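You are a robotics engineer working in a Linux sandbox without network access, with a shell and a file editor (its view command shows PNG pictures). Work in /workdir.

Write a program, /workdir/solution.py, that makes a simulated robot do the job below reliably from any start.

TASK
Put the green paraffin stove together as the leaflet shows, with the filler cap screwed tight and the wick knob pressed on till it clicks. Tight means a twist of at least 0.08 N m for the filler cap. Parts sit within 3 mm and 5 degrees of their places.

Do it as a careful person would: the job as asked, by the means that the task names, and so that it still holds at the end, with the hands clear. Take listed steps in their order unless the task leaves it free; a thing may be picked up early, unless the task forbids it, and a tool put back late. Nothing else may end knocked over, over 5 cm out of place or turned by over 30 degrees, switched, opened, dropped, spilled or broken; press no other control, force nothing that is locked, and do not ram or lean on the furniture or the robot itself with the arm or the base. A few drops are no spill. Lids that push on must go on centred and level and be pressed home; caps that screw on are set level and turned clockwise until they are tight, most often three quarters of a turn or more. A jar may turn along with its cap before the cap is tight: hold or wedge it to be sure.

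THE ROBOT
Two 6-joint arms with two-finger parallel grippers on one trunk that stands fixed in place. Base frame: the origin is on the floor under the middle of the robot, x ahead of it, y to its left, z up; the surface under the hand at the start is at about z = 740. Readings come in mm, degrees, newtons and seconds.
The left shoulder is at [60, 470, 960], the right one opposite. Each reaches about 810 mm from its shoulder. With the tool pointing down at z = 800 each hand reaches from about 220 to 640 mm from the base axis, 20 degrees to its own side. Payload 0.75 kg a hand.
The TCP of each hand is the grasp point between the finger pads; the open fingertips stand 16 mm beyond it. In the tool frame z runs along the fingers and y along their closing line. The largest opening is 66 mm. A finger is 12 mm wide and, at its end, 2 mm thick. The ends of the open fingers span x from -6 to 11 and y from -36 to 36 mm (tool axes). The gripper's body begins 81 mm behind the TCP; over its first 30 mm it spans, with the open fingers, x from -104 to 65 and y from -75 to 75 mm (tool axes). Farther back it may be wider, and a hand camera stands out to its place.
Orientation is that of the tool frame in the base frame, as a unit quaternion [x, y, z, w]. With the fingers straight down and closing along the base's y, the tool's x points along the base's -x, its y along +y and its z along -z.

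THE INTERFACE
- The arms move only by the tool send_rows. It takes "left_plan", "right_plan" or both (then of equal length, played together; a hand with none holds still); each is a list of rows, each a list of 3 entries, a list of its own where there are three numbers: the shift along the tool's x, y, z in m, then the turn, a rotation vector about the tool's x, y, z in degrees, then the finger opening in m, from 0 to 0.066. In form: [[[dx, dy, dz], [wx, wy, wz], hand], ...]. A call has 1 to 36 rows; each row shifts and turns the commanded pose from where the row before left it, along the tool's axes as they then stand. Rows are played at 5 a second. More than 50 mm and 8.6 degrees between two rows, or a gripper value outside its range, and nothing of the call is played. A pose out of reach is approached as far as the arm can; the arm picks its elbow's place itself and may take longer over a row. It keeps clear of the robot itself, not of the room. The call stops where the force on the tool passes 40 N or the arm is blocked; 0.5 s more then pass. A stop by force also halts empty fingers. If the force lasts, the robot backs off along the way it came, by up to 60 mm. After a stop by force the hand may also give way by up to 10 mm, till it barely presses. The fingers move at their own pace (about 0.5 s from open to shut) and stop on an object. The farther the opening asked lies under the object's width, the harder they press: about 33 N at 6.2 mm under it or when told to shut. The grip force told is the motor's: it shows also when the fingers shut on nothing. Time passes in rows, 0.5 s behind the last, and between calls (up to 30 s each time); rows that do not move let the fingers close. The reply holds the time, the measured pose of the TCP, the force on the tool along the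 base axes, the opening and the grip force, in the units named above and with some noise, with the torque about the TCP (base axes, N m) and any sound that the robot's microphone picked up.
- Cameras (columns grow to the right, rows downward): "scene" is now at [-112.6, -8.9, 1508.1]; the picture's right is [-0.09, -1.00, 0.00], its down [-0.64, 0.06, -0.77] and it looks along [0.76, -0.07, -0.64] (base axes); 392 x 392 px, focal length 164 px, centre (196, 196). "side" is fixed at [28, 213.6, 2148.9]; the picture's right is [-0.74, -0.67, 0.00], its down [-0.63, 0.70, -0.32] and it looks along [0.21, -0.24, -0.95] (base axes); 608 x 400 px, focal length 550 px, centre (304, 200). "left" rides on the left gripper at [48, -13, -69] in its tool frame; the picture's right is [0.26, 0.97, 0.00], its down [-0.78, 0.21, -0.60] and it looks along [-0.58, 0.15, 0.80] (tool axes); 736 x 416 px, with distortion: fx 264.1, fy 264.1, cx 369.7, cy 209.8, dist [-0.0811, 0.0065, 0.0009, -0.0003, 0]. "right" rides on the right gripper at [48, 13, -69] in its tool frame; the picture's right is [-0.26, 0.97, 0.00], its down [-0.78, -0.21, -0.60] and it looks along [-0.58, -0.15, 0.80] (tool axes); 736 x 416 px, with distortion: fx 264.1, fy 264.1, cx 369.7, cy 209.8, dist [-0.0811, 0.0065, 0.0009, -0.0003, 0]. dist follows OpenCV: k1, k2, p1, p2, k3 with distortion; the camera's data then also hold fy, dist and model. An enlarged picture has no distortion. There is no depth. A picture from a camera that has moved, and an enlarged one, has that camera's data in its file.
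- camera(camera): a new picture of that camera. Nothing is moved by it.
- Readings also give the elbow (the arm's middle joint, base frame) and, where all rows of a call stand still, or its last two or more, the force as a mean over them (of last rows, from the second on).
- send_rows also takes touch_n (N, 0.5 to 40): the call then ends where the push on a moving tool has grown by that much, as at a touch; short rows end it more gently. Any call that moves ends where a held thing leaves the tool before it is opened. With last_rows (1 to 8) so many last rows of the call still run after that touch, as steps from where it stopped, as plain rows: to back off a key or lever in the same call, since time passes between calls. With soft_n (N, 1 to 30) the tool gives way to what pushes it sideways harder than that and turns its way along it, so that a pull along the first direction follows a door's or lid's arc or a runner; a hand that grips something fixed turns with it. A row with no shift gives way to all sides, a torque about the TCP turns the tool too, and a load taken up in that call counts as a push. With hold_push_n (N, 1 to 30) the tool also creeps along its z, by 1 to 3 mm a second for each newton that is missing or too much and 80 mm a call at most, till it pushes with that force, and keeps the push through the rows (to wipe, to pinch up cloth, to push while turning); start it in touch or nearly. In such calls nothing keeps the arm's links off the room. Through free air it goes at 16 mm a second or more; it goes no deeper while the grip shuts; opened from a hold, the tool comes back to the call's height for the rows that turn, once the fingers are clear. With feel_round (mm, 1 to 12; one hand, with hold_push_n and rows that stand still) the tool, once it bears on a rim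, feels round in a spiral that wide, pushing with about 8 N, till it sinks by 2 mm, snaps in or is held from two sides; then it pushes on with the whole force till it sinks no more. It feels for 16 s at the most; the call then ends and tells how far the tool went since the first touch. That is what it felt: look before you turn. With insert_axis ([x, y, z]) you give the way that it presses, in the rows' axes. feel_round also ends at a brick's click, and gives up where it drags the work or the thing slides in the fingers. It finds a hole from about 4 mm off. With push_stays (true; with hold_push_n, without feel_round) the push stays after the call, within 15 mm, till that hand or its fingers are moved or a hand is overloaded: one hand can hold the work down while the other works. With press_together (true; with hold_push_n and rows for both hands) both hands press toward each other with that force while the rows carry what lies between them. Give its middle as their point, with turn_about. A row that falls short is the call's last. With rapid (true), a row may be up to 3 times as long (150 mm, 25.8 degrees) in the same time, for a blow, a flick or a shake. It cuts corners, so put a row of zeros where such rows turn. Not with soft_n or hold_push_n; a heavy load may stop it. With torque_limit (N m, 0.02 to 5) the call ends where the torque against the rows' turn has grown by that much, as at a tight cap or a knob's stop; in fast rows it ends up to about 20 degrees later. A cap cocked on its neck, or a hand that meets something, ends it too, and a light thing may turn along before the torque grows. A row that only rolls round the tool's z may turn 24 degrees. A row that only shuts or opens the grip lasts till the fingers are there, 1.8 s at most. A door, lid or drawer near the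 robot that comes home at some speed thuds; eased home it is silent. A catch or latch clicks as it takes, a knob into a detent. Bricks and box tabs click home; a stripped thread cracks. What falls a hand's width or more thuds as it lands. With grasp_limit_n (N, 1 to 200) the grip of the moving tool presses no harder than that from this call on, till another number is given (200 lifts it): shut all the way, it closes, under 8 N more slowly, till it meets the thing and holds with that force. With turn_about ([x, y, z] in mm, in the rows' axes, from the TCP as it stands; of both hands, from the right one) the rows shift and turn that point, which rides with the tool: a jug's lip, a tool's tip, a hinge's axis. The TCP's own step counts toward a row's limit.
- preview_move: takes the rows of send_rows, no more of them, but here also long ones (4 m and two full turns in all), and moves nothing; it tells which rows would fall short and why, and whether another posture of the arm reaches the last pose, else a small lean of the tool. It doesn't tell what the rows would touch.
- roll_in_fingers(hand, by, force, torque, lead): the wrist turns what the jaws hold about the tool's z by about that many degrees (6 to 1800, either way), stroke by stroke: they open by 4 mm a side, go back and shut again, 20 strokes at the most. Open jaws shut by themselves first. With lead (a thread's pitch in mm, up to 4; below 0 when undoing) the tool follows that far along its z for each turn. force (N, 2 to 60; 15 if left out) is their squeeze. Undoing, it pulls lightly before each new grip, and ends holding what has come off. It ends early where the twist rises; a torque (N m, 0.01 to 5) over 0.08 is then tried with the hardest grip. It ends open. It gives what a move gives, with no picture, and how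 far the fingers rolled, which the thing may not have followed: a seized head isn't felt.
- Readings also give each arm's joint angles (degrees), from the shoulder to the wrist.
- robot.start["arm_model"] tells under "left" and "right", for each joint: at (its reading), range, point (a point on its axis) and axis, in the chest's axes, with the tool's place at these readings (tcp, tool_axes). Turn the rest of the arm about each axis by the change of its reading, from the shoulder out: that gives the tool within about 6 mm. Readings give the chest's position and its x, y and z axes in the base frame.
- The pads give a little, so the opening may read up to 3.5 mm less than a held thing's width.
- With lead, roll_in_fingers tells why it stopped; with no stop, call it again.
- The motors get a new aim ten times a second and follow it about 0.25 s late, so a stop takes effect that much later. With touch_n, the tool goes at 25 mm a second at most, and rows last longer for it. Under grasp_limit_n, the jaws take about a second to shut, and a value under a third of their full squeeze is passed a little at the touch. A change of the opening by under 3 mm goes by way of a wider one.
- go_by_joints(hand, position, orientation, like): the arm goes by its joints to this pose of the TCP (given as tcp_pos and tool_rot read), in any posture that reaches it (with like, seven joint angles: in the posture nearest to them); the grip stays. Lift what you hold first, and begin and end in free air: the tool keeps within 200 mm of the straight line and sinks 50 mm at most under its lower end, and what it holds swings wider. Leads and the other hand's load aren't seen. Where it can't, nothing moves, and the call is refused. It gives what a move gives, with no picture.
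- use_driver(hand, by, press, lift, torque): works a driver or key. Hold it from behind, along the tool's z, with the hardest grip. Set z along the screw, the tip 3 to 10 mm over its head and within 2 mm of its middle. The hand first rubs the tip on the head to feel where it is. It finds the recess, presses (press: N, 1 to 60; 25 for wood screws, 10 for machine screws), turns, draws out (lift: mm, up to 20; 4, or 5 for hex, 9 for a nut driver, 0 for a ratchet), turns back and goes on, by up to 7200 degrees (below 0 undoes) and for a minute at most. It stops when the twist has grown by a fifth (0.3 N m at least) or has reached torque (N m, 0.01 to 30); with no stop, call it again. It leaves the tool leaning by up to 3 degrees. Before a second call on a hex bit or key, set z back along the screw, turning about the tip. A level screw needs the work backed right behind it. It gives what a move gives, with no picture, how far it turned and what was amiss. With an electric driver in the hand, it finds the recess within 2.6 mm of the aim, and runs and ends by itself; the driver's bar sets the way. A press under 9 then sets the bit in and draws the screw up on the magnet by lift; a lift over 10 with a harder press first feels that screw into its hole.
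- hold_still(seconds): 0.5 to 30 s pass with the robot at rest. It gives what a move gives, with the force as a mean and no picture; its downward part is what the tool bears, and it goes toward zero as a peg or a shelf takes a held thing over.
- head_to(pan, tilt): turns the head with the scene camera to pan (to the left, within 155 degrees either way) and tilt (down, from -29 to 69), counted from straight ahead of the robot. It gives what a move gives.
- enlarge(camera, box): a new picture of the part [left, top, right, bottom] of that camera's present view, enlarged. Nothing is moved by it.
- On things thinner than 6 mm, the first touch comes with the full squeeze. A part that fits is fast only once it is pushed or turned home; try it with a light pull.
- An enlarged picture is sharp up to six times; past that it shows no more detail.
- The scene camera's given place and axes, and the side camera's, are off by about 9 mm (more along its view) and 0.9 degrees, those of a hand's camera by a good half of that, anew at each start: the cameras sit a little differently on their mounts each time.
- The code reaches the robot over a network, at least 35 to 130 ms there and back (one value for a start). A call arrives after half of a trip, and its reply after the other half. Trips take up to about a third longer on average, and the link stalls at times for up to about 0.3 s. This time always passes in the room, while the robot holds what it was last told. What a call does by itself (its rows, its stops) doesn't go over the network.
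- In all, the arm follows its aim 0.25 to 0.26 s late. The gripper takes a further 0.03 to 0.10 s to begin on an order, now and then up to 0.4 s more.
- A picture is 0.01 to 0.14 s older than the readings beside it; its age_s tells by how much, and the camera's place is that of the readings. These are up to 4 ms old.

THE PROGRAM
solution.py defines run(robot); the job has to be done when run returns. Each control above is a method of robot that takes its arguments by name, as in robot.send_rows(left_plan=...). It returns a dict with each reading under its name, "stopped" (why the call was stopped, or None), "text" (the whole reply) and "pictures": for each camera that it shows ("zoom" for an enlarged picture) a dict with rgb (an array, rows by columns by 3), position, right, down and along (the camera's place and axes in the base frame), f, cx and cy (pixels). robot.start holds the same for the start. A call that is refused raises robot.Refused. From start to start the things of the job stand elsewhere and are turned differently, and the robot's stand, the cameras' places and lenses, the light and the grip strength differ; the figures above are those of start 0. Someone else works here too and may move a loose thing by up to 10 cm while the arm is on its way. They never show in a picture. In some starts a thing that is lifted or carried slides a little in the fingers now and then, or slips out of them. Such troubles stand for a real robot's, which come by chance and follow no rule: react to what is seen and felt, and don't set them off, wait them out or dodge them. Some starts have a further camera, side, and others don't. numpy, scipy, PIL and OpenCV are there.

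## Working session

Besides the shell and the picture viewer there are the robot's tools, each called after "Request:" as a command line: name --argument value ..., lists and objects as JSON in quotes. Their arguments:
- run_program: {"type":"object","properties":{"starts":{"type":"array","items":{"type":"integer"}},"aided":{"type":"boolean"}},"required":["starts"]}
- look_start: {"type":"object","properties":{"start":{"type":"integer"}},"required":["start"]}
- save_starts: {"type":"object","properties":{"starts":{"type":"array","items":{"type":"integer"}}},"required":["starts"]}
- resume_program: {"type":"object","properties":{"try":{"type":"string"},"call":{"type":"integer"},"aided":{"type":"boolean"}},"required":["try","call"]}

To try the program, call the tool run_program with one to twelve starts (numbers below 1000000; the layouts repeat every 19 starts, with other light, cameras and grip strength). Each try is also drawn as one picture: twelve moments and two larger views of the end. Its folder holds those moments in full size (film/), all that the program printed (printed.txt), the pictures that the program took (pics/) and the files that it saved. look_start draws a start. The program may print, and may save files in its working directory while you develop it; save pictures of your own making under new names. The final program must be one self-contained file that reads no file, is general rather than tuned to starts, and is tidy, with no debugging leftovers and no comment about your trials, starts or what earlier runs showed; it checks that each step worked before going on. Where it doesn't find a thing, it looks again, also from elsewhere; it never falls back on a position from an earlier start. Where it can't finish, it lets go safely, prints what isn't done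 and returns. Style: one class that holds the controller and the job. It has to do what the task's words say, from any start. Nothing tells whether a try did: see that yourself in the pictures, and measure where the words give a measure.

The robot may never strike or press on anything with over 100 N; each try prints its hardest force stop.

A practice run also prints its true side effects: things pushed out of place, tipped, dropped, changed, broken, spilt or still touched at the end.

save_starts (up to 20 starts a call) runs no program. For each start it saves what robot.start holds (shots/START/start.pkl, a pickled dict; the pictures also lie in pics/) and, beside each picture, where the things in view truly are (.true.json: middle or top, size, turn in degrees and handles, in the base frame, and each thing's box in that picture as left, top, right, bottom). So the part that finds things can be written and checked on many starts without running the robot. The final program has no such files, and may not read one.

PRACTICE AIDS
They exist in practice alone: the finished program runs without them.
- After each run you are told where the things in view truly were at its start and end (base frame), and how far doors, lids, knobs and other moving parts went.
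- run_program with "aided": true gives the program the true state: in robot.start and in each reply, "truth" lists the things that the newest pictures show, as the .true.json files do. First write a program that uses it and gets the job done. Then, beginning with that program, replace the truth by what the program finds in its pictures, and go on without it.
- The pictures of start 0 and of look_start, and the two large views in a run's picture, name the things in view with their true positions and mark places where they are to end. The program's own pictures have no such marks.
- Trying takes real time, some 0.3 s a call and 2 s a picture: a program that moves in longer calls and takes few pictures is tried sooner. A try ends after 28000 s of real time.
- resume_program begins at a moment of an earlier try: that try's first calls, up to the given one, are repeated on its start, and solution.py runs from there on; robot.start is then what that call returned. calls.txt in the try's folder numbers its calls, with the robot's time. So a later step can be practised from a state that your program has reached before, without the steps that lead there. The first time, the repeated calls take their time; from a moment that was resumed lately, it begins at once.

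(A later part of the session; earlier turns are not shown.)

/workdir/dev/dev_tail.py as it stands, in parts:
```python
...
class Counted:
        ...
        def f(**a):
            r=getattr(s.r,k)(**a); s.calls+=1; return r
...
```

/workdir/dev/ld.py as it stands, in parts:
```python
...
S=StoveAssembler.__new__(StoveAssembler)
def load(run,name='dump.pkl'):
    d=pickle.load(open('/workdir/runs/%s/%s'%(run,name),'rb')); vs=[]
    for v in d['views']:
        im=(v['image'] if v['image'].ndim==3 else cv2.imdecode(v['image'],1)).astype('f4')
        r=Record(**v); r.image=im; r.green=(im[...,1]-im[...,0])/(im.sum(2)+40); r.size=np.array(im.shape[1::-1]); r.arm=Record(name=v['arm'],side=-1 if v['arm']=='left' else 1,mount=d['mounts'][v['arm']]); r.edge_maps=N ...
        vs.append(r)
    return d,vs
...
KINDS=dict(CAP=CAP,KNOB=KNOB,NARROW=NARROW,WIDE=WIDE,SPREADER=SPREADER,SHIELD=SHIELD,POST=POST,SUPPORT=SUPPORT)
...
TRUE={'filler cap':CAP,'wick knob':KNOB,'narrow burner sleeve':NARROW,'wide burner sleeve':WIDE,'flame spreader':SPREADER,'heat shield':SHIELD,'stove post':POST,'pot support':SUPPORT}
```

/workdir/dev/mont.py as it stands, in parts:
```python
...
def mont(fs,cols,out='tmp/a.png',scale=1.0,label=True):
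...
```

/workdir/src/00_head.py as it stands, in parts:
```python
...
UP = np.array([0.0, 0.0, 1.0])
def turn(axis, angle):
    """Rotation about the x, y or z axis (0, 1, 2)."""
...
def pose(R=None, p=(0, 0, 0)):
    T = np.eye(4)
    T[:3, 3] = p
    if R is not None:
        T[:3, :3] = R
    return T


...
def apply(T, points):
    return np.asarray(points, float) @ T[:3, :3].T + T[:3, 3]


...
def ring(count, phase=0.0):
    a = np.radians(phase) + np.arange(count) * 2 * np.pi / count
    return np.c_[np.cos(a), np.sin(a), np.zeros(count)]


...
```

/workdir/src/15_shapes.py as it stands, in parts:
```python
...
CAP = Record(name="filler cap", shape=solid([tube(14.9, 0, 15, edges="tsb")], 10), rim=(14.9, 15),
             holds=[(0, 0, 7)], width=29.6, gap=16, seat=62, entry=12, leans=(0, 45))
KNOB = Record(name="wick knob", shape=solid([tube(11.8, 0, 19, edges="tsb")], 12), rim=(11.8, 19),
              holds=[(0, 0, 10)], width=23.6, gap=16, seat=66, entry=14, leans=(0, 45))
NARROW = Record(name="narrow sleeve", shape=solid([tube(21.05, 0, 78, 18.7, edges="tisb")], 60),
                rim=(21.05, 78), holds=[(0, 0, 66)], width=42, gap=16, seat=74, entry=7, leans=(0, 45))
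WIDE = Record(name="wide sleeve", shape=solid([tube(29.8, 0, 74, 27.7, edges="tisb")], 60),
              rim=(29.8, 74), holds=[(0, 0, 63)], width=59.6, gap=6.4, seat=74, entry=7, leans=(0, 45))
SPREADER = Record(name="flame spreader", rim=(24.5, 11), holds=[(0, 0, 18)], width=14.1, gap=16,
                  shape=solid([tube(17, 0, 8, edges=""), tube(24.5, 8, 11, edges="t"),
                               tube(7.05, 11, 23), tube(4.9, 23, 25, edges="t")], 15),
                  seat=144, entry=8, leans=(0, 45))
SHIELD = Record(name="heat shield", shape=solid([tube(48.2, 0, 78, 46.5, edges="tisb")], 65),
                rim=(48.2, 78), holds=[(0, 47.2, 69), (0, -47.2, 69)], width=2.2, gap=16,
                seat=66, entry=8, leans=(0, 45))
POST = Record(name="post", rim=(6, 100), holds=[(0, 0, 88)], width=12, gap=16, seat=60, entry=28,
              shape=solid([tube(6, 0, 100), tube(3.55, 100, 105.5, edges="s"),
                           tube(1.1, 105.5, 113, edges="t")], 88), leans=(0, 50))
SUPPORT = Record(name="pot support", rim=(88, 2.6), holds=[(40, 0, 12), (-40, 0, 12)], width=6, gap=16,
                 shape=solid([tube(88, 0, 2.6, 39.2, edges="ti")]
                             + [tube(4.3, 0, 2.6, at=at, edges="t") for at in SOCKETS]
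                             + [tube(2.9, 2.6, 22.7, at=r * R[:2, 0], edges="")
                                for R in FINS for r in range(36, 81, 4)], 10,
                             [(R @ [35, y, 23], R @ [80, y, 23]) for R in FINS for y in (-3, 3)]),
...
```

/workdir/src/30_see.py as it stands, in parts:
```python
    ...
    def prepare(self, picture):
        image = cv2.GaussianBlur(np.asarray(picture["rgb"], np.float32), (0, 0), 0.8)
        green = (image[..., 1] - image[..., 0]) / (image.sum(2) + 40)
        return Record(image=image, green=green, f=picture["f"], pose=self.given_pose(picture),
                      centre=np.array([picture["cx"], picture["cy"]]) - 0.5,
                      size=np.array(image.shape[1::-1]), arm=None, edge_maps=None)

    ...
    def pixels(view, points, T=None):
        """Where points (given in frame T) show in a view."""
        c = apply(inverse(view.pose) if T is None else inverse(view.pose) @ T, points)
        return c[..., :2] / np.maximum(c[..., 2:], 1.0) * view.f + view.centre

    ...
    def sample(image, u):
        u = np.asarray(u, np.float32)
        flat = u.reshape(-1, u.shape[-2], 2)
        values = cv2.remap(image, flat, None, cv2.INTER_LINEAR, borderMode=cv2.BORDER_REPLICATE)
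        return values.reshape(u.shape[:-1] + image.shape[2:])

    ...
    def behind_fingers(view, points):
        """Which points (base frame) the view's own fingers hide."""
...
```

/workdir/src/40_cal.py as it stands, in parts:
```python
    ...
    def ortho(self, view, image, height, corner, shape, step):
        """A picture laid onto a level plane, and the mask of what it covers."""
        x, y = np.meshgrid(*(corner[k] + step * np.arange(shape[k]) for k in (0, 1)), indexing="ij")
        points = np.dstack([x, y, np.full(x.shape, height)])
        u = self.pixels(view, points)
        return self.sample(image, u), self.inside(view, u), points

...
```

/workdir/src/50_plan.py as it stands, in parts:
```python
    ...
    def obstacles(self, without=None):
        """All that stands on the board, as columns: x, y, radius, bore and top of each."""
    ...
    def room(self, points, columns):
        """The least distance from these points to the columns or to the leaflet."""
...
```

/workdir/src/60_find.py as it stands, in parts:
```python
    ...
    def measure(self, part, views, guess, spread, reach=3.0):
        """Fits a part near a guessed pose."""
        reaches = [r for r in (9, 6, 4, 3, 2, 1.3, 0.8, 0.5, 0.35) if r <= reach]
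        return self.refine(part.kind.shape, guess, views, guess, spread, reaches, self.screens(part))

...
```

```bash
cd /workdir; cat src/60_find.py src/70_handle.py; cat dev/dev_tail.py dev/e2.py dev/e4.py dev/ld.py dev/res.py dev/mk.sh dev/mont.py
```

```text
    # ------------------------------------------------------------ finding the parts

    def screens(self, without=None):
        """The shapes that may hide something, with their poses."""
        things = [(TANK_SHAPE, self.tank)] if without is not TANK_SHAPE else []
        things += [(part.kind.shape, self.place_of(part)) for part in self.parts
                   if part.pose is not None and part is not without]
        return things

    def place_of(self, part):
        for arm in self.arms:
            if arm.held is part:
                return self.tool(arm) @ arm.grip
        return part.pose

    def look_at(self, target, size, earlier=(), without=None, columns=None):
        """Takes a hand to where it sees the target, from a side unlike the earlier views'."""
        columns = self.obstacles() if columns is None else columns
        choices = []
        for arm in self.arms:
            toward = np.degrees(np.arctan2(*(target - arm.shoulder)[1::-1]))
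            for roll in (0, -35, 35, -70, 70, -110, 110):
                for lean in range(-30, 31, 10):
                    R = turn(2, toward + roll) @ turn(1, -lean) @ TOOL_DOWN
                    for distance in 110 + 1.6 * size + np.array([0, 35, 70, 120, 180]):
                        T, sight = self.aim(arm, target, R, distance)
                        q = self.solve(arm, T, 3)
                        if q is None or arm.held is not None:
                            continue
                        alike = sum(max(0, 1 - angle_between(sight, target - view.pose[:3, 3]) / 45)
                                    for view in earlier)
                        choices.append((abs(angle_between(sight, -UP) - 15) / 20 + distance / 120 + 5 * alike
                                        + abs(roll) / 200 + 0.8 * (arm is not self.active), arm, T, q))
        for _, arm, T, q in sorted(choices, key=lambda choice: choice[0]):
            eye = (T @ arm.mount)[:3, 3]
            hidden = any(self.behind_tubes(apply(inverse(S), [target]), apply(inverse(S), eye), shape.tubes)[0]
                         for shape, S in self.screens(without)) if without is not None else False
            if not hidden and self.clearance(arm, T, columns) > TRAVEL_ROOM:
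                self.travel(arm, q, columns)
                if arm.opening < FULL_OPENING:
                    self.set_fingers(arm, FULL_OPENING)
                return arm
        raise Trouble("no hand can get a look at a place")

    def survey(self, earlier=()):
        """Pictures of the whole board, field by field."""
        views = []
        fields = [(x, y) for y in (-285, -95, 95, 285) for x in (-65, 105)]
        for x, y in fields[::-1] if self.active is self.arms[0] else fields:
            target = apply(self.tank, [x, y, 25])
            near = [view for view in earlier if np.allclose(view.target, target, atol=30)]
            arm = self.look_at(target, 105, near, columns=self.unknown_ground())
            views.append(self.snap(arm, target + block((-105, 105), (-105, 105), (-25, 55))))
            views[-1].target = target
        return views

    def measure(self, part, views, guess, spread, reach=3.0):
        """Fits a part near a guessed pose."""
        reaches = [r for r in (9, 6, 4, 3, 2, 1.3, 0.8, 0.5, 0.35) if r <= reach]
        return self.refine(part.kind.shape, guess, views, guess, spread, reaches, self.screens(part))

    def close_up(self, arm, part, margin=6):
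        points = self.hull(part.kind)
        return self.snap(arm, apply(self.place_of(part), points + margin * unit(points - part.kind.shape.pivot)))

    # -------------------------------------------------------------- picking up

    def opening_at(self, kind, T, columns):
        """The opening that leaves most room, to the part and to its neighbours, at this pose."""
        def room(gap):
            return min(gap / 2, self.room(apply(T, self.finger_points(kind.width + gap)), columns))
        return kind.width + max(np.linspace(kind.gap, min(kind.gap, NARROW_GAP), 5), key=room)

    def resight(self, arm, part, spread, reach):
        """Measures a standing part afresh, from where the hand is."""
        fit = self.measure(part, [self.close_up(arm, part, 6 + reach)], part.pose, spread, reach)
        if fit.support < 0.4 or fit.count < 25:
            part.pose = None
            raise Trouble("the %s is no longer where it was seen" % part.kind.name)
        part.pose = fit.pose

    def pick(self, part, way):
        arm, kind = way.arm, part.kind
        hold = self.grasp(way.hold, way.heading, way.lean)
        over = max(t.high for t in kind.shape.tubes) - way.hold[2] + 8
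        columns = self.obstacles()
        start = self.reach(arm, part.pose @ hold @ pose(p=(0, 0, -20 * (way.lean > 5))))
        for rise in over + (15 if way.lean > 5 else 35) + np.arange(0, 100, 15):
            hover = self.raised(arm, start, rise)[-1]
            if self.clearance(arm, self.tool(arm, hover), columns) > 15:
                break
        self.travel(arm, hover)
        self.resight(arm, part, [3, 3, 1.2, 0.6, 0.6, 3], 4)
        T = part.pose @ hold
        self.set_fingers(arm, self.opening_at(kind, T, self.obstacles(part)))
        self.glide(arm, lifted(T, over + 4), 20)
        self.settle(arm, lifted(T, over), within=1.5, heights=(-4, 6))
        self.glide(arm, lifted(T, 4), 7)
        self.resight(arm, part, [1.2, 1.2, 1, 0.4, 0.4, 1], 2)
        T = part.pose @ hold
        self.settle(arm, T)
        arm.grip = inverse(self.tool(arm)) @ part.pose
        arm.grip[1, 3] -= apply(arm.grip, turn(2, way.heading) @ way.hold)[1]
        self.set_fingers(arm, 0)
        arm.held = part
        self.check_width(arm)
        self.glide(arm, lifted(self.tool(arm), self.way_out(part, part.pose)), 9)
        self.check_grip(arm)

    def check_width(self, arm):
        part, width = arm.held, self.reply[arm.name + "_gripper_width"]
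        if not part.kind.width - 5 < width < part.kind.width + 3:
            raise Trouble("the %s isn't in the fingers" % part.kind.name)

    def check_grip(self, arm):
        """Measures how the held part lies in the fingers."""
        part = arm.held
        self.check_width(arm)
        view = self.close_up(arm, part, 10)
        fit = self.measure(part, [view], view.tool @ arm.grip, [1, 1, 1.5, 2, 2, 1], 3)
        if fit.support < 0.35:
            raise Trouble("the %s isn't to be seen in the fingers" % part.kind.name)
        arm.grip = inverse(view.tool) @ fit.pose

    # ------------------------------------------------------------ putting down

    def seat_of(self, part, tank):
        """Where a part belongs, given the tank's pose."""
        at = {id(CAP): NECK, id(KNOB): SPINDLE, id(POST): part.socket}.get(id(part.kind), (0, 0))
        return tank @ pose(p=(*at, part.kind.seat))

    def see_tank(self, arm):
        """The tank's pose as this hand sees it from here."""
        view = self.snap(arm, apply(self.tank, np.r_[ring(12) * 108 + UP * 52, ring(12) * 85 + UP * 90]))
        fit = self.refine(TANK_SHAPE, self.tank, [view], self.tank, [1.2, 1.2, 0.8, 0.2, 0.2, 0.3],
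                          (3, 2, 1.2, 0.7, 0.5), self.screens(TANK_SHAPE))
        return fit.pose if fit.support > 0.4 and fit.count > 40 else self.tank

    def carry(self, arm, place):
        """Brings the held part over a place; returns the turn about its axis that suits the arm."""
        part = arm.held
        rise, columns = self.way_out(part, place), self.obstacles(part)
        turns = [pose(turn(2, a)) for a in range(0, 360, 120 if part.kind is SUPPORT else 6)]
        costs = [self.strain(arm, part.kind, place @ spin @ inverse(arm.grip), rise, columns, 3) for spin in turns]
        if min(costs) == np.inf:
            raise Trouble("the %s can't be set down as it is held" % part.kind.name)
        spin = turns[np.argmin(costs)]
        over = self.reach(arm, lifted(place @ spin @ inverse(arm.grip), rise))
        self.travel(arm, self.raised(arm, over, 10)[-1])
        self.check_grip(arm)
        return spin

    def sink(self, arm, T, push=3.5):
        """Lowers the tool to T and a little against it; returns how far above T it came to rest."""
        start = self.tool(arm)
        last = self.joints(arm)
        height = above = first = self.miss(arm, T)[1]
        while height > -push and above - height < push:
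            height = max(height - 4.5, -push)
            goal = self.reach(arm, lifted(start, height - first))
            self.turn_joints(arm, goal - last, 3)
            last, above = goal, self.miss(arm, T)[1]
        return above

    def insert(self, arm, part):
        """Lowers the held part into its guide; returns how far above its seat it came to rest."""
        kind = part.kind
        spin = self.carry(arm, self.seat_of(part, self.tank))
        T = self.seat_of(part, self.see_tank(arm)) @ spin @ inverse(arm.grip)
        if self.miss(arm, T)[1] > kind.entry + 35:
            self.glide(arm, lifted(T, kind.entry + 14), 14, arm.grip[:3, 3])
            self.check_grip(arm)
            T = self.seat_of(part, self.see_tank(arm)) @ spin @ inverse(arm.grip)
        foot = arm.grip[:3, 3]
        self.glide(arm, lifted(T, kind.entry + 9), 14, foot)
        self.step_to(arm, lifted(T, kind.entry + 5), foot)
        self.settle(arm, lifted(T, kind.entry + 2.5), foot, 0.4, (-1.7, 1.5))
        return self.sink(arm, T)

    def set_down(self, arm, spot):
        T = spot @ self.carry(arm, spot) @ inverse(arm.grip)
        self.glide(arm, lifted(T, 8), 14)
        self.step_to(arm, lifted(T, 3))
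        self.sink(arm, T)
        self.let_go(arm)

    def relax(self, arm):
        """Takes the push off the joints, so that the hand stays put when it opens."""
        q = self.joints(arm)
        forward, width = self.lags(arm, q)
        arm.slack = np.full(6, 0.5)
        self.play(arm, [q - forward - width / 2], rest=0)

    def let_go(self, arm):
        """Opens the fingers and lifts them off the part."""
        part, T = arm.held, self.tool(arm)
        part.pose = T @ arm.grip
        self.relax(arm)
        self.set_fingers(arm, self.opening_at(part.kind, T, self.obstacles(part)))
        arm.held = None
        top = part.pose[2, 3] + max(t.high for t in part.kind.shape.tubes)
        self.glide(arm, lifted(T, top + 10 - apply(T, PAD)[2]), 8)
        self.follow(arm, self.raised(arm, self.joints(arm), 30))
        self.set_fingers(arm, FULL_OPENING)

# ---- development aids
import pickle, time, traceback, base64, os
np.set_printoptions(precision=2, suppress=True, linewidth=170)
KINDS=dict(CAP=CAP,KNOB=KNOB,NARROW=NARROW,WIDE=WIDE,SPREADER=SPREADER,SHIELD=SHIELD,POST=POST,SUPPORT=SUPPORT)
TRUE={'filler cap':CAP,'wick knob':KNOB,'narrow burner sleeve':NARROW,'wide burner sleeve':WIDE,'flame spreader':SPREADER,'heat shield':SHIELD,'stove post':POST,'pot support':SUPPORT}
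class Counted:
    def __init__(s,robot,n=0): s.r=robot; s.calls=n; s.start=dict(robot.start); s.Refused=robot.Refused
    def __getattr__(s,k):
        def f(**a):
            r=getattr(s.r,k)(**a); s.calls+=1; return r
        return f
class DevBase(StoveAssembler):
    def __init__(s, robot, state=None):
        s.views=[]; s.k=0; s.truth=robot.start.get('truth'); s.trace=[]; s.logf=open('log.txt','w'); print('wall',time.strftime('%X'),file=s.logf); s.t0=time.time(); s.marks={}
        robot=Counted(robot,CALL if state else 0)
        if state:
            robot.start=dict(robot.hold_still(seconds=0.5),arm_model=state['arm_model'],pictures=state['pictures'])
        super().__init__(robot)
        if state: s.restore(state)
    def log(s,*a):
        print('[%d %.0f]'%(s.robot.calls,s.reply['time_s']),*a,file=s.logf,flush=True)
    def state(s):
        st={k:v for k,v in s.__dict__.items() if k in('tank','model','rough_tank','surveyed','holders')}
        st['arms']=[{k:v for k,v in a.__dict__.items() if k not in('lens','held')} for a in s.arms]
        st['held']=[None if a.held is None else [p is a.held for p in s.parts].index(True) for a in s.arms]
        st['parts']=[{k:v for k,v in p.__dict__.items() if k!='kind'} for p in s.parts]
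        st['active']=None if s.active is None else int(s.active is s.arms[1])
        st['arm_model']=s.robot.start['arm_model']
        st['pictures']={k:dict(v,rgb=np.zeros(v['rgb'].shape[:2]+(0,),'u1')) for k,v in s.robot.start['pictures'].items()}
        return st
    def restore(s,st):
        for k in('tank','model','rough_tank','surveyed','holders'):
            if k in st: setattr(s,k,st[k])
        for p,d in zip(s.parts,st['parts']): p.__dict__.update(d)
        for a,d,h in zip(s.arms,st['arms'],st['held']): a.__dict__.update(d); a.held=None if h is None else s.parts[h]
        s.active=None if st['active'] is None else s.arms[st['active']]
    def mark(s,name):
        s.marks[name]=(s.robot.calls,pickle.loads(pickle.dumps(s.state()))); pickle.dump(s.marks,open('marks.pkl','wb')); s.log('MARK',name,'real %.0f'%(time.time()-s.t0))
    def snap(s, arm, points=None):
        v=super().snap(arm, points); v.n=s.robot.calls; v.raw=np.clip(v.image+.5,0,255).astype('u1'); s.views.append(dict(image=v.raw,f=v.f,centre=v.centre,pose=v.pose,tool=v.tool,q=v.q,arm=arm.name,opening=v.opening,n=v.n,tag=None,fits=[])); v.rec=s.views[-1]; return v
    def play(s,arm,commands,rest=1,**o):
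        r=None; super().play(arm,commands,rest,**o); R=s.reply
        s.trace.append(dict(n=s.robot.calls,t=R['time_s'],arm=arm.name,cmd=arm.command,q=s.joints(arm),tool=s.tool(arm),F=R[arm.name+'_force'],M=R[arm.name+'_ft_torque'],w=R[arm.name+'_gripper_width'],g=R[arm.name+'_grasp_force'],rows=len(commands)))
        extra=[l for l in R['text'].split('\n') if not(l.startswith(('left_','right_','time_s','chest','head')))]
        if r or any(k in R['text'].lower() for k in('sound','click','thud','short','left the')): s.log('TEXT',r,extra)
        return r
    def step_to(s,arm,T,point=PAD,*a,**k):
        super().step_to(arm,T,point,*a,**k); t=s.trace[-1]; t['goal']=T; t['point']=point; t['miss']=apply(s.tool(arm),point)-apply(T,point)
        if getattr(s,'verbose',0): s.log('  step miss',t['miss'],'lag',t['q']-t['cmd'])
    def sink(s,arm,T,*a,**k):
        foot=arm.grip[:3,3]; m0=apply(s.tool(arm),foot)-apply(T,foot); r=super().sink(arm,T,*a,**k)
        s.log('SINK from',m0,'to',apply(s.tool(arm),foot)-apply(T,foot),'F',s.reply[arm.name+'_force']); return r
    def refine(s,shape,T,views,prior,spread,reaches=(2.0,1.2,0.7,0.5),screens=()):
        fit=super().refine(shape,T,views,prior,spread,reaches,screens)
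        if getattr(s,'drawing',0) and len(views)==1:
            v=views[0]; name=next((k for k,x in KINDS.items() if x.shape is shape),'TANK' if shape is TANK_SHAPE else 'other')
            pv=pose(p=shape.pivot); d=difference(prior@pv,fit.pose@pv)
            s.log('fit',name,'pic',v.n,'sup %.2f/%d'%(fit.support,fit.count),'d',d,'tilt %.1f'%angle_between(fit.pose[:3,2],UP))
            v.rec['fits'].append(dict(name=name,prior=prior,pose=fit.pose,spread=spread,reaches=reaches,screens=[(next((k for k,x in KINDS.items() if x.shape is sh),'TANK'),S) for sh,S in screens]))
            im=v.raw.copy(); p,_=s.outline(shape,fit.pose,v,screens)
            for u in s.pixels(v,p,fit.pose): cv2.circle(im,tuple(int(x*16) for x in u),16,(255,0,255),-1,cv2.LINE_AA,4)
            cv2.putText(im,'%d %s %.2f'%(v.n,name,fit.support),(4,30),0,0.6,(255,255,0)); cv2.imwrite('o%04d_%s.jpg'%(v.n,name),im[...,::-1])
        return fit
    def dump(s):
        keep=[dict(v,image=cv2.imencode('.png',v['image'])[1]) for v in s.views if v['tag'] or v['fits']]
        pickle.dump(dict(views=keep,tank=s.tank,model=getattr(s,'model',None),mounts={a.name:a.mount for a in s.arms},trace=s.trace,truth=s.truth),open('dump.pkl','wb'))
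    def setup(s):
        for a in s.arms:
            s.anchor(a); s.follow(a,s.sweep(a,[s.joints(a),PARKED]))
        s.find_tank(); s.calibrate(); s.log('cal',s.tank[:3,3],np.linalg.norm(s.misfits(s.model),axis=1)); s.log(s.model[4:].reshape(2,18))
    def from_truth(s):
        tk=next(t for t in s.truth if t['name']=='stove tank'); off=s.tank[:3,3]-[*tk['centre'][:2],752]
        for t in s.truth:
            if t['name'] in TRUE:
                p=next(p for p in s.parts if p.kind is TRUE[t['name']] and p.pose is None)
                p.pose=pose(turn(2,t['yaw']+(90 if p.kind is SUPPORT else 0)),np.r_[t['centre'][:2],752]+off)
        s.surveyed=True
def rolltext(R): return [l for l in R['text'].split('\n') if not l.startswith(('left_','right_','chest','head'))]
def run(robot):
    s=DevBase(robot)
    try:
        s.setup(); s.mark('cal')
        for v in s.survey(): v.rec['tag']=('survey',)
        s.from_truth(); s.mark('survey'); s.drawing=1; s.verbose=1
        posts=[p for p in s.parts if p.kind is POST]
        for p,at in zip(posts,SOCKETS): p.socket=at
        for i,part in enumerate(s.parts):
            s.mark('part%d'%i)
            while True:
                way,spot=s.plan(part,s.seat_of(part,s.tank)); arm=way.arm
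                s.log('PLAN',part.kind.name,arm.name,way.hold,way.lean,way.heading,None if spot is None else spot[:3,3])
                s.pick(part,way); s.log('picked width',s.reply[arm.name+'_gripper_width'],s.reply[arm.name+'_grasp_force']); s.mark('held%d'%i)
                if spot is None: break
                s.set_down(arm,spot); part.relays+=1
            above=s.insert(arm,part); s.log('ABOVE',above); print(part.kind.name,'above %.1f'%above); s.mark('in%d'%i)
            s.let_go(arm)
            s.resight(arm,part,[3,3,3,2,2,3],4); s.log('final',(inverse(s.see_tank(arm))@part.pose)[:3,3])
    except Exception: print(traceback.format_exc()[-700:])
    s.dump()
def rolltext(R): return [l for l in R['text'].split('\n') if not l.startswith(('left_','right_','chest','head'))]
def run(robot):
    s=DevBase(robot,STATE)
    try:
        s.drawing=1; s.verbose=1
        posts=[p for p in s.parts if p.kind is POST]
        for p,at in zip(posts,SOCKETS): p.socket=at
        for i,part in enumerate(s.parts):
            if i<int(''.join(c for c in MARK if c.isdigit()) or 0): continue
            s.mark('part%d'%i)
            while True:
                way,spot=s.plan(part,s.seat_of(part,s.tank)); arm=way.arm
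                s.log('PLAN',part.kind.name,arm.name,way.hold,way.lean,way.heading,None if spot is None else spot[:3,3])
                s.pick(part,way); s.log('picked width',s.reply[arm.name+'_gripper_width'],s.reply[arm.name+'_grasp_force']); s.mark('held%d'%i)
                if spot is None: break
                s.set_down(arm,spot); part.relays+=1
            above=s.insert(arm,part); s.log('ABOVE',above); print(part.kind.name,'above %.1f'%above); s.mark('in%d'%i)
            s.let_go(arm)
            s.resight(arm,part,[3,3,3,2,2,3],4); s.log('final',(inverse(s.see_tank(arm))@part.pose)[:3,3])
    except Exception: print(traceback.format_exc()[-700:])
    s.dump()
import pickle,sys,glob,numpy as np,cv2
sys.path.insert(0,'/workdir/dev')
from mont import mont
src=''.join(open(f).read() for f in sorted(glob.glob('/workdir/src/[0-8]*.py')))
exec(src)
np.set_printoptions(precision=2,suppress=True,linewidth=170)
S=StoveAssembler.__new__(StoveAssembler)
def load(run,name='dump.pkl'):
    d=pickle.load(open('/workdir/runs/%s/%s'%(run,name),'rb')); vs=[]
    for v in d['views']:
        im=(v['image'] if v['image'].ndim==3 else cv2.imdecode(v['image'],1)).astype('f4')
        r=Record(**v); r.image=im; r.green=(im[...,1]-im[...,0])/(im.sum(2)+40); r.size=np.array(im.shape[1::-1]); r.arm=Record(name=v['arm'],side=-1 if v['arm']=='left' else 1,mount=d['mounts'][v['arm']]); r.edge_maps=None; r.cache={}
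        vs.append(r)
    return d,vs
def overlay(view,items,gain=1,rad=1):
    im=np.clip(view.image*gain,0,255).astype('u1').copy()
    for shape,T,col in items:
        p,_=S.outline(shape,T,view)
        for u in S.pixels(view,p,T): cv2.circle(im,tuple(int(v*16) for v in u),int(16*rad),col,-1,cv2.LINE_AA,4)
    return im
KINDS=dict(CAP=CAP,KNOB=KNOB,NARROW=NARROW,WIDE=WIDE,SPREADER=SPREADER,SHIELD=SHIELD,POST=POST,SUPPORT=SUPPORT)
SHAPES=dict({k:v.shape for k,v in KINDS.items()},TANK=TANK_SHAPE)
TRUE={'filler cap':CAP,'wick knob':KNOB,'narrow burner sleeve':NARROW,'wide burner sleeve':WIDE,'flame spreader':SPREADER,'heat shield':SHIELD,'stove post':POST,'pot support':SUPPORT}
# usage: res.py run mark exp.py  -> builds solution.py with the state embedded, prints the call number
import sys,pickle,base64,subprocess,zlib
run,mark,exp=sys.argv[1:4]
n,st=pickle.load(open('/workdir/runs/%s/marks.pkl'%run,'rb'))[mark]; n-=run.startswith('010')
open('/workdir/tmp/state.py','w').write("import zlib\nSTATE=pickle.loads(zlib.decompress(base64.b64decode(%r)))\nMARK=%r; CALL=%d\n"%(base64.b64encode(zlib.compress(pickle.dumps(st))),mark,n))
subprocess.run(['/workdir/dev/mk.sh','tmp/state.py',exp]); print('call',n)
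#!/bin/bash
cd /workdir; cat src/[0-8]*.py dev/dev_tail.py "$@" > solution.py; python3 -c "import ast;ast.parse(open('solution.py').read())"
import sys,glob
from PIL import Image, ImageDraw
def mont(fs,cols,out='tmp/a.png',scale=1.0,label=True):
    ims=[Image.open(f).convert('RGB') if isinstance(f,str) else Image.fromarray(f) for f in fs]
    ims=[i.resize((int(i.width*scale),int(i.height*scale)),Image.LANCZOS) for i in ims]
    w=max(i.width for i in ims);h=max(i.height for i in ims)
    W=Image.new('RGB',(w*cols,h*((len(ims)+cols-1)//cols)))
    for k,i in enumerate(ims):
        if label and isinstance(fs[k],str): ImageDraw.Draw(i).text((2,2),fs[k].split('/')[-1],fill=(255,255,0))
        W.paste(i,((k%cols)*w,(k//cols)*h))
    W.save(out)
if __name__=='__main__':
    mont(sys.argv[3:],int(sys.argv[1]),scale=float(sys.argv[2]))
```

```bash
cd /workdir; cat > tmp/v1.py <<'E'
exec(open('dev/ld.py').read())
d,vs=load('010_start3')
sv=[v for v in vs if v.tag]
print(len(sv),[ (v.n,v.arm.name,round(v.f),v.pose[:3,3].round(),v.pose[:3,2]) for v in sv])
mont([np.clip(v.image,0,255).astype('u1') for v in sv],2,scale=1.0)
for t in d['truth']: print(t['name'],t.get('centre'),t.get('yaw'))
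E
python3 tmp/v1.py
```

```text
8 [(60, 'right', 320, array([ 302., -216., 1042.]), array([ 0.41,  0.14, -0.9 ])), (62, 'right', 325, array([ 471., -204., 1037.]), array([ 0.43,  0.04, -0.9 ])), (64, 'right', 315, array([ 302.,  -42., 1042.]), array([ 0.36,  0.25, -0.9 ])), (66, 'right', 336, array([406., -92., 999.]), array([ 0.61,  0.34, -0.71])), (69, 'left', 320, array([ 305.,  169., 1040.]), array([ 0.41, -0.19, -0.89])), (71, 'left', 335, array([ 434.,  180., 1023.]), array([ 0.56, -0.18, -0.81])), (73, 'left', 348, array([ 305.,  333., 1043.]), array([ 0.45, -0.01, -0.89])), (75, 'left', 375, array([ 479.,  325., 1038.]), array([ 0.43,  0.05, -0.9 ]))]
narrow burner sleeve [570.0, 147.0, 791.0] 177.0
wide burner sleeve [307.0, 249.0, 789.0] 1.0
flame spreader [429.0, -161.0, 764.0] 108.0
heat shield [567.0, -140.0, 791.0] 171.0
stove post [330.0, -245.0, 808.0] -90.0
stove post [385.0, -245.0, 808.0] -90.0
stove post [440.0, -245.0, 808.0] -90.0
pot support [509.0, 374.0, 763.0] -56.0
filler cap [360.0, -129.0, 759.0] 96.0
wick knob [521.0, -236.0, 761.0] 94.0
stove tank [425.0, 70.0, 796.0] -90.0
stove work board [445.0, 70.0, 756.0] -90.0
```

View /workdir/tmp/a.png

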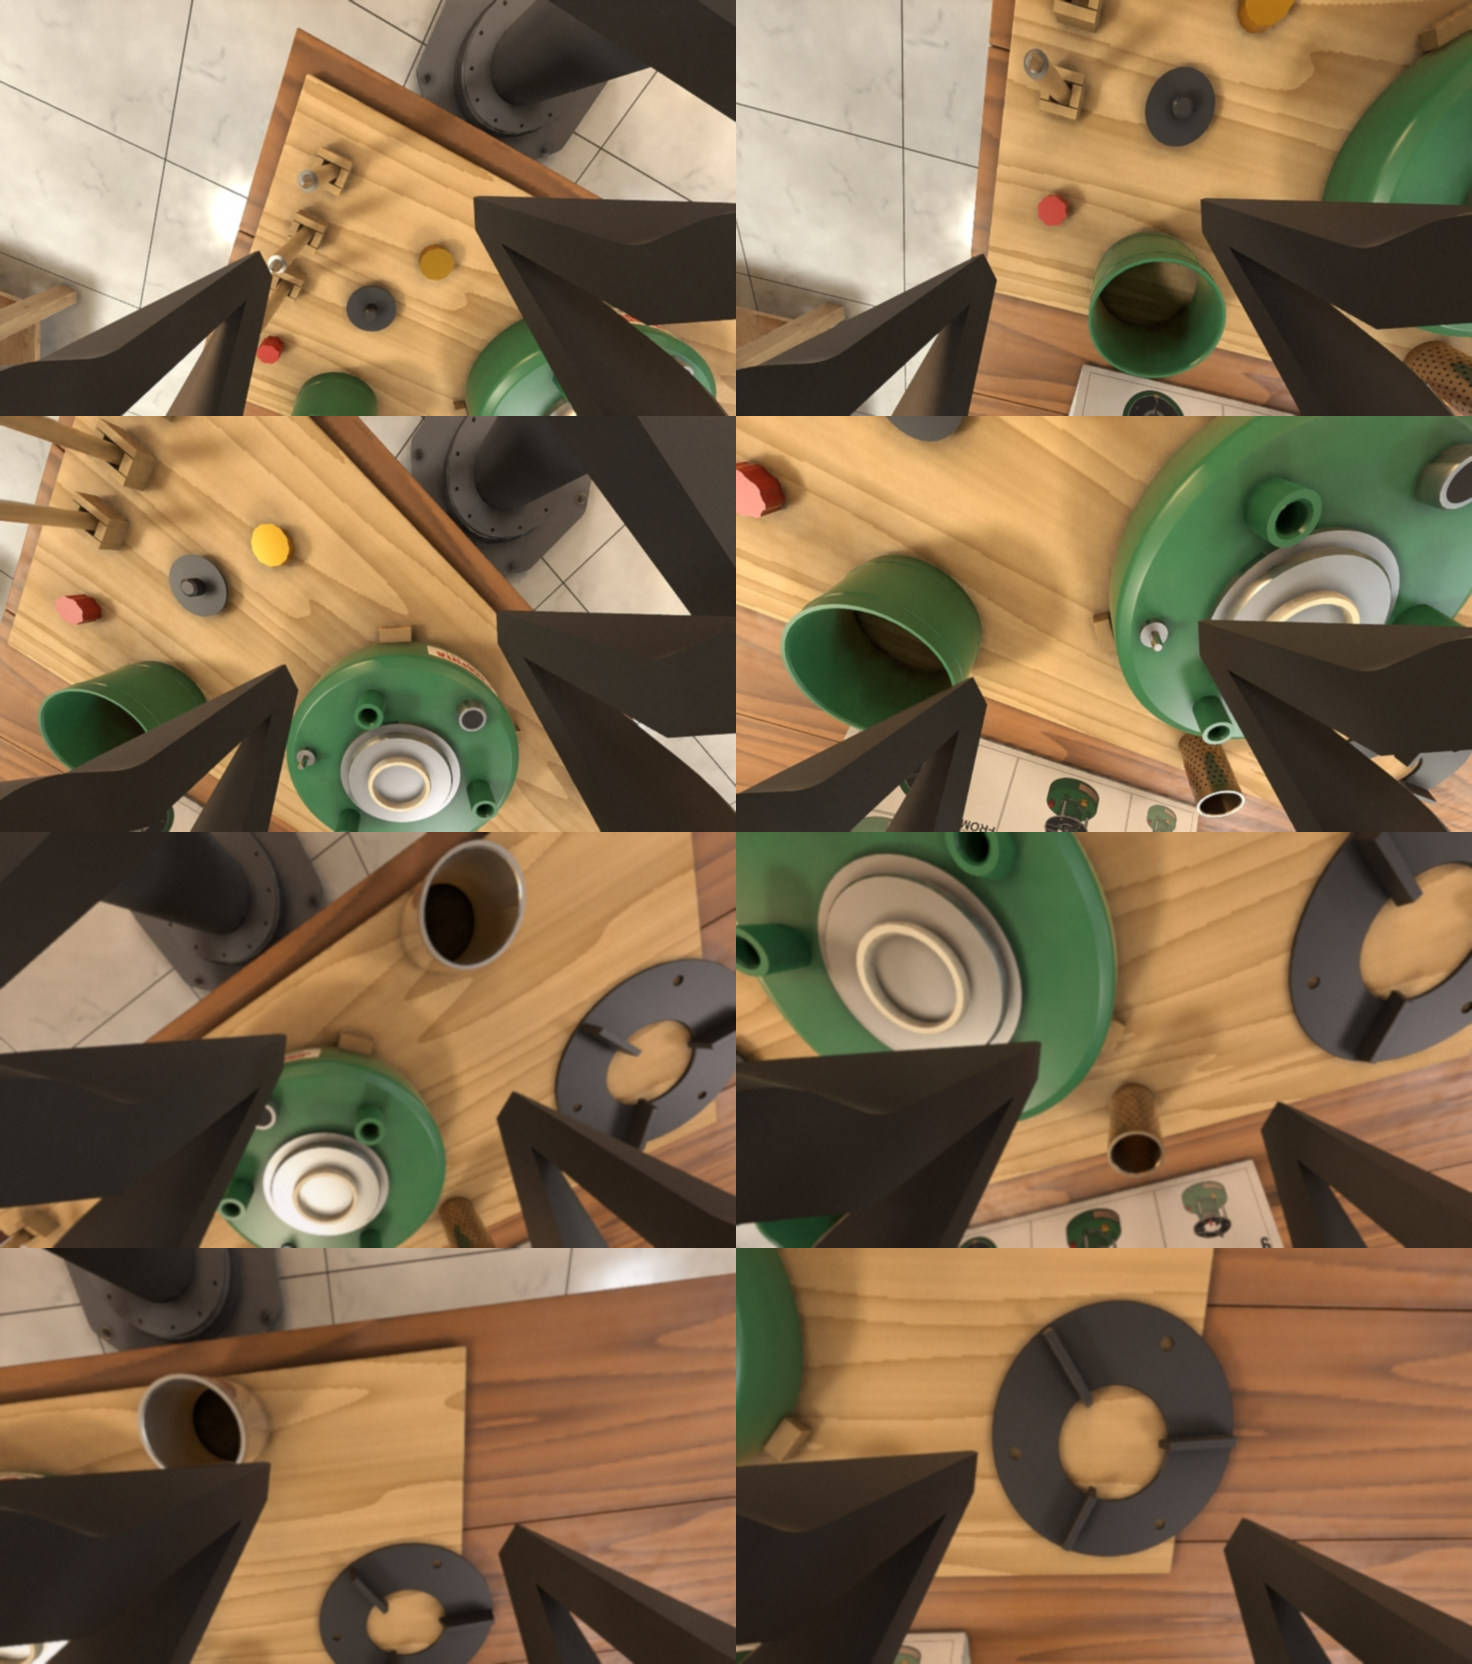

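```bash
cd /workdir; cat > src/62_locate.py <<'E'

    def clear_view(self, view):
        """Mask of the pixels that the view's own fingers leave free."""
        if view.clear is None:
            u = np.dstack(np.meshgrid(*(np.arange(2, n, 4) for n in view.size)))
            rays = np.dstack([(u - view.centre) / view.f, np.ones(u.shape[:2])])
            hidden = self.behind_fingers(view, apply(view.pose, 300 * rays.reshape(-1, 3)))
            hidden = cv2.dilate(hidden.reshape(u.shape[:2]).astype(np.float32), np.ones((3, 3)))
            view.clear = 1 - cv2.resize(hidden, tuple(int(n) for n in view.size))
        return view.clear

    def rim_match(self, view, radius, height, corner, shape, step):
        """For each place on a level plane: how well a circle there follows the picture's edges,
        and the share of that circle that the picture shows."""
        image, covered, points = self.ortho(view, view.image, height, corner, shape, step)
        covered = covered * self.sample(self.clear_view(view), self.pixels(view, points))
        slope = cv2.Sobel(image, -1, 0, 1) + 1j * cv2.Sobel(image, -1, 1, 0)
        grain = (slope ** 2).sum(2) / ((np.abs(slope) ** 2).sum(2) + (30 * step) ** 2) * covered
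        half = int(radius / step) + 3
        x, y = step * np.mgrid[-half:half + 1, -half:half + 1]
        band = np.exp(-np.square((np.hypot(x, y) - radius) / step))
        circle = band / band.sum() * np.exp(2j * np.arctan2(y, x))
        blend = lambda a, b: cv2.filter2D(np.float32(a), -1, np.float32(b), borderType=cv2.BORDER_CONSTANT)
        match = blend(grain.real, circle.real) + blend(grain.imag, circle.imag)
        return cv2.dilate(match, np.ones((3, 3))), blend(covered, np.abs(circle))

    def candidates(self, part, views, floor, middle, reach):
        """The likeliest free places, on a level floor around the middle, for a part to stand."""
        radius, height = part.kind.rim
        step = 1.0 if radius < 20 else 1.5
        corner = middle[:2] - reach - radius
        shape = tuple((2 * (reach + radius) / step).astype(int))
        total, weight = np.zeros(shape), np.full(shape, 0.35)
        for view in views:
            match, shown = self.rim_match(view, radius, floor + height, corner, shape, step)
            x, y = np.meshgrid(*(corner[k] + step * np.arange(shape[k]) - view.pose[k, 3] for k in (0, 1)),
                               indexing="ij")
            steep = 1 / (1 + (x ** 2 + y ** 2) / (view.pose[2, 3] - floor - height) ** 2) ** 2
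            total, weight = total + steep * match, weight + steep * shown
        score = total / weight
        peaks = np.argwhere((score == cv2.dilate(score, np.ones((9, 9)))) & (score > 0.08))
        return [(score[tuple(p)], np.r_[corner + step * p, floor]) for p in sorted(peaks, key=lambda p: -score[tuple(p)])]
E
sed -i 's/arm=None, edge_maps=None)/arm=None, clear=None)/' src/30_see.py; sed -i 's/r.edge_maps=None; r.cache={}/r.clear=None/' dev/ld.py
cat > tmp/v2.py <<'E'
exec(open('dev/ld.py').read())
import time
d,vs=load('010_start3')
sv=[v for v in vs if v.tag]
S.tank=d['tank']; S.parts=[]
tk=next(t for t in d['truth'] if t['name']=='stove tank'); off=S.tank[:3,3]-[*tk['centre'][:2],752]
for name,k in KINDS.items():
    t0=time.time()
    c=S.candidates(Record(kind=k),sv,S.tank[2,3],S.tank[:3,3]+[20,0,0],np.array([200,400.]))
    tr=[np.array(t['centre'][:2])+off[:2] for t in d['truth'] if TRUE.get(t['name']) is k]
    print(name,'%.1fs'%(time.time()-t0),[(round(s,2),(p-S.tank[:3,3])[:2].round().tolist(),round(min(np.linalg.norm(p[:2]-x) for x in tr),1)) for s,p in c[:6]])
E
python3 tmp/v2.py | sed 's/np.float64//g'
```

```text
CAP 0.9s [((0.73), [-67.0, -200.0], (2.1)), ((0.44), [92.0, -306.0], (190.0)), ((0.38), [-186.0, -148.0], (131.3)), ((0.38), [-187.0, -273.0], (142.6)), ((0.36), [6.0, -223.0], (75.0)), ((0.36), [-9.0, -230.0], (64.0))]
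KNOB 0.8s [((0.66), [95.0, -308.0], (2.0)), ((0.4), [-190.0, -276.0], (287.4)), ((0.39), [-63.0, -199.0], (191.6)), ((0.35), [-190.0, -148.0], (326.7)), ((0.34), [-69.0, 24.0], (369.0)), ((0.33), [-188.0, 8.0], (423.4))]
NARROW 0.4s [((0.7), [-2.0, 2.0], (164.6)), ((0.38), [13.0, -241.0], (344.2)), ((0.38), [145.0, 78.0], (1.5)), ((0.37), [-200.0, -99.0], (386.7)), ((0.37), [-32.0, -244.0], (366.4)), ((0.36), [-200.0, -234.0], (463.8))]
WIDE 0.4s [((0.69), [-115.0, 179.0], (2.7)), ((0.66), [2.0, -1.0], (216.0)), ((0.46), [77.0, 295.0], (226.5)), ((0.42), [-15.0, 2.0], (204.7)), ((0.41), [2.0, -16.0], (228.6)), ((0.33), [-193.0, -241.0], (426.5))]
SPREADER 0.4s [((0.79), [1.0, -230.0], (3.4)), ((0.42), [-74.0, -201.0], (83.6)), ((0.41), [192.0, 64.0], (350.0)), ((0.36), [94.0, 309.0], (547.4)), ((0.35), [82.0, 286.0], (523.3)), ((0.35), [72.0, 309.0], (544.2))]
SHIELD 0.4s [((0.61), [139.0, -210.0], (2.7)), ((0.58), [-3.0, 5.0], (259.3)), ((0.3), [18.0, -3.0], (241.7)), ((0.28), [-192.0, -238.0], (335.4)), ((0.27), [-191.0, 68.0], (433.4)), ((0.27), [106.0, -300.0], (96.5))]
POST 0.7s [((0.57), [-89.0, -14.0], (301.1)), ((0.55), [14.0, -314.0], (1.4)), ((0.54), [-42.0, 66.0], (381.0)), ((0.46), [-97.0, -313.0], (2.8)), ((0.45), [-41.0, -68.0], (247.0)), ((0.38), [30.0, -90.0], (225.5))]
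SUPPORT 0.6s [((0.73), [86.0, 302.0], (2.5)), ((0.28), [155.0, -173.0], (482.3)), ((0.25), [2.0, 17.0], (298.0)), ((0.24), [-20.0, -288.0], (601.6)), ((0.24), [18.0, 14.0], (296.8)), ((0.23), [32.0, -5.0], (313.3))]
```

```bash
cd /workdir; python3 - <<'E'
p='src/62_locate.py'
s=open(p).read()
s=s[:s.index("        score = total / weight")]+'''        score = total / weight
        peaks = np.argwhere((score == cv2.dilate(score, np.ones((9, 9)))) & (score > 0.12))
        columns, places = self.obstacles(part), []
        for peak in sorted(peaks, key=lambda peak: -score[tuple(peak)]):
            place = np.r_[corner + step * peak, floor]
            if self.room(place + radius * ring(12) + UP * height, columns) > -3 and len(places) < 10:
                places.append((score[tuple(peak)], place))
        return places

    def confirm(self, part, views, T):
        """Fits a part near T in each view that shows it; the support is that of all of them."""
        fits = [self.measure(part, [view], T, [2.5, 2.5, 0.6, 0.3, 0.3, 4], 3) for view in views]
        agreed = sum(fit.support * fit.count for fit in fits) / (sum(fit.count for fit in fits) + 10)
        return Record(pose=max(fits, key=lambda fit: fit.support ** 2 * fit.count).pose, support=agreed)

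    def locate(self, part, views, middle, reach):
        """Gives a part the pose at which the views show it standing, if they do."""
        found = []
        for match, place in self.candidates(part, views, self.tank[2, 3], middle, reach)[:2 if part.kind is SUPPORT else 10]:
            for yaw in range(0, 120, 8) if part.kind is SUPPORT else [0]:
                found.append(self.confirm(part, views, pose(turn(2, yaw), place)))
                found[-1].match = match
        return sorted(found, key=lambda fit: -fit.support - fit.match)
'''
open(p,'w').write(s)
E
cat > tmp/v2.py <<'E'
exec(open('dev/ld.py').read())
import time
d,vs=load(sys.argv[1])
sv=[v for v in vs if v.tag]
S.tank=d['tank']; S.arms=[]; S.parts=[Record(kind=k,pose=None) for k in (SUPPORT,SHIELD,WIDE,SPREADER,NARROW,CAP,KNOB,POST,POST,POST)]
HOLDERS=[]
tk=next(t for t in d['truth'] if t['name']=='stove tank'); off=S.tank[:3,3]-[*tk['centre'][:2],752]
for part in S.parts:
    t0=time.time(); k=part.kind
    c=S.locate(part,sv,S.tank[:3,3]+[20,0,0],np.array([200,400.]))
    tr=[np.array(t['centre'][:2])+off[:2] for t in d['truth'] if TRUE.get(t['name']) is k]
    print(k.name,'%.1fs'%(time.time()-t0),['%.2f/%.2f %.0f'%(f.match,f.support,min(np.linalg.norm(f.pose[:2,3]-x) for x in tr)) for f in c[:7]])
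    part.pose=c[0].pose
E
python3 tmp/v2.py 010_start3
```

```text
pot support 6.3s ['0.73/0.65 1', '0.73/0.38 1', '0.73/0.36 1', '0.73/0.31 1', '0.73/0.31 1', '0.73/0.31 1', '0.73/0.31 1']
heat shield 1.6s ['0.61/0.75 2', '0.58/0.30 260', '0.28/0.21 335', '0.30/0.15 242', '0.24/0.19 500', '0.27/0.16 434', '0.22/0.20 335']
wide sleeve 1.4s ['0.66/0.41 214', '0.69/0.31 3', '0.46/0.26 225', '0.42/0.17 206', '0.41/0.16 230', '0.33/0.18 426', '0.25/0.25 481']
flame spreader 1.3s ['0.79/0.77 1', '0.32/0.32 129', '0.42/0.18 83', '0.41/0.18 349', '0.31/0.25 95', '0.32/0.20 85', '0.36/0.12 548']
narrow sleeve 1.4s ['0.70/0.45 166', '0.38/0.62 1', '0.38/0.20 344', '0.37/0.16 365', '0.36/0.15 463', '0.37/0.12 387', '0.36/0.12 279']
filler cap 1.4s ['0.73/0.87 1', '0.44/0.32 191', '0.38/0.29 143', '0.34/0.30 98', '0.38/0.25 131', '0.36/0.27 76', '0.34/0.27 103']
wick knob 1.4s ['0.66/0.81 1', '0.40/0.32 288', '0.39/0.27 192', '0.31/0.31 15', '0.33/0.23 424', '0.35/0.21 327', '0.31/0.22 525']
post 1.4s ['0.55/0.71 2', '0.46/0.67 1', '0.54/0.28 380', '0.57/0.19 301', '0.38/0.32 226', '0.45/0.20 246', '0.36/0.21 13']
post 1.6s ['0.55/0.71 2', '0.46/0.67 1', '0.54/0.28 380', '0.57/0.19 301', '0.38/0.32 226', '0.45/0.20 246', '0.36/0.21 13']
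post 1.9s ['0.55/0.71 2', '0.46/0.67 1', '0.54/0.28 380', '0.57/0.19 301', '0.38/0.32 226', '0.45/0.20 246', '0.36/0.21 13']
```

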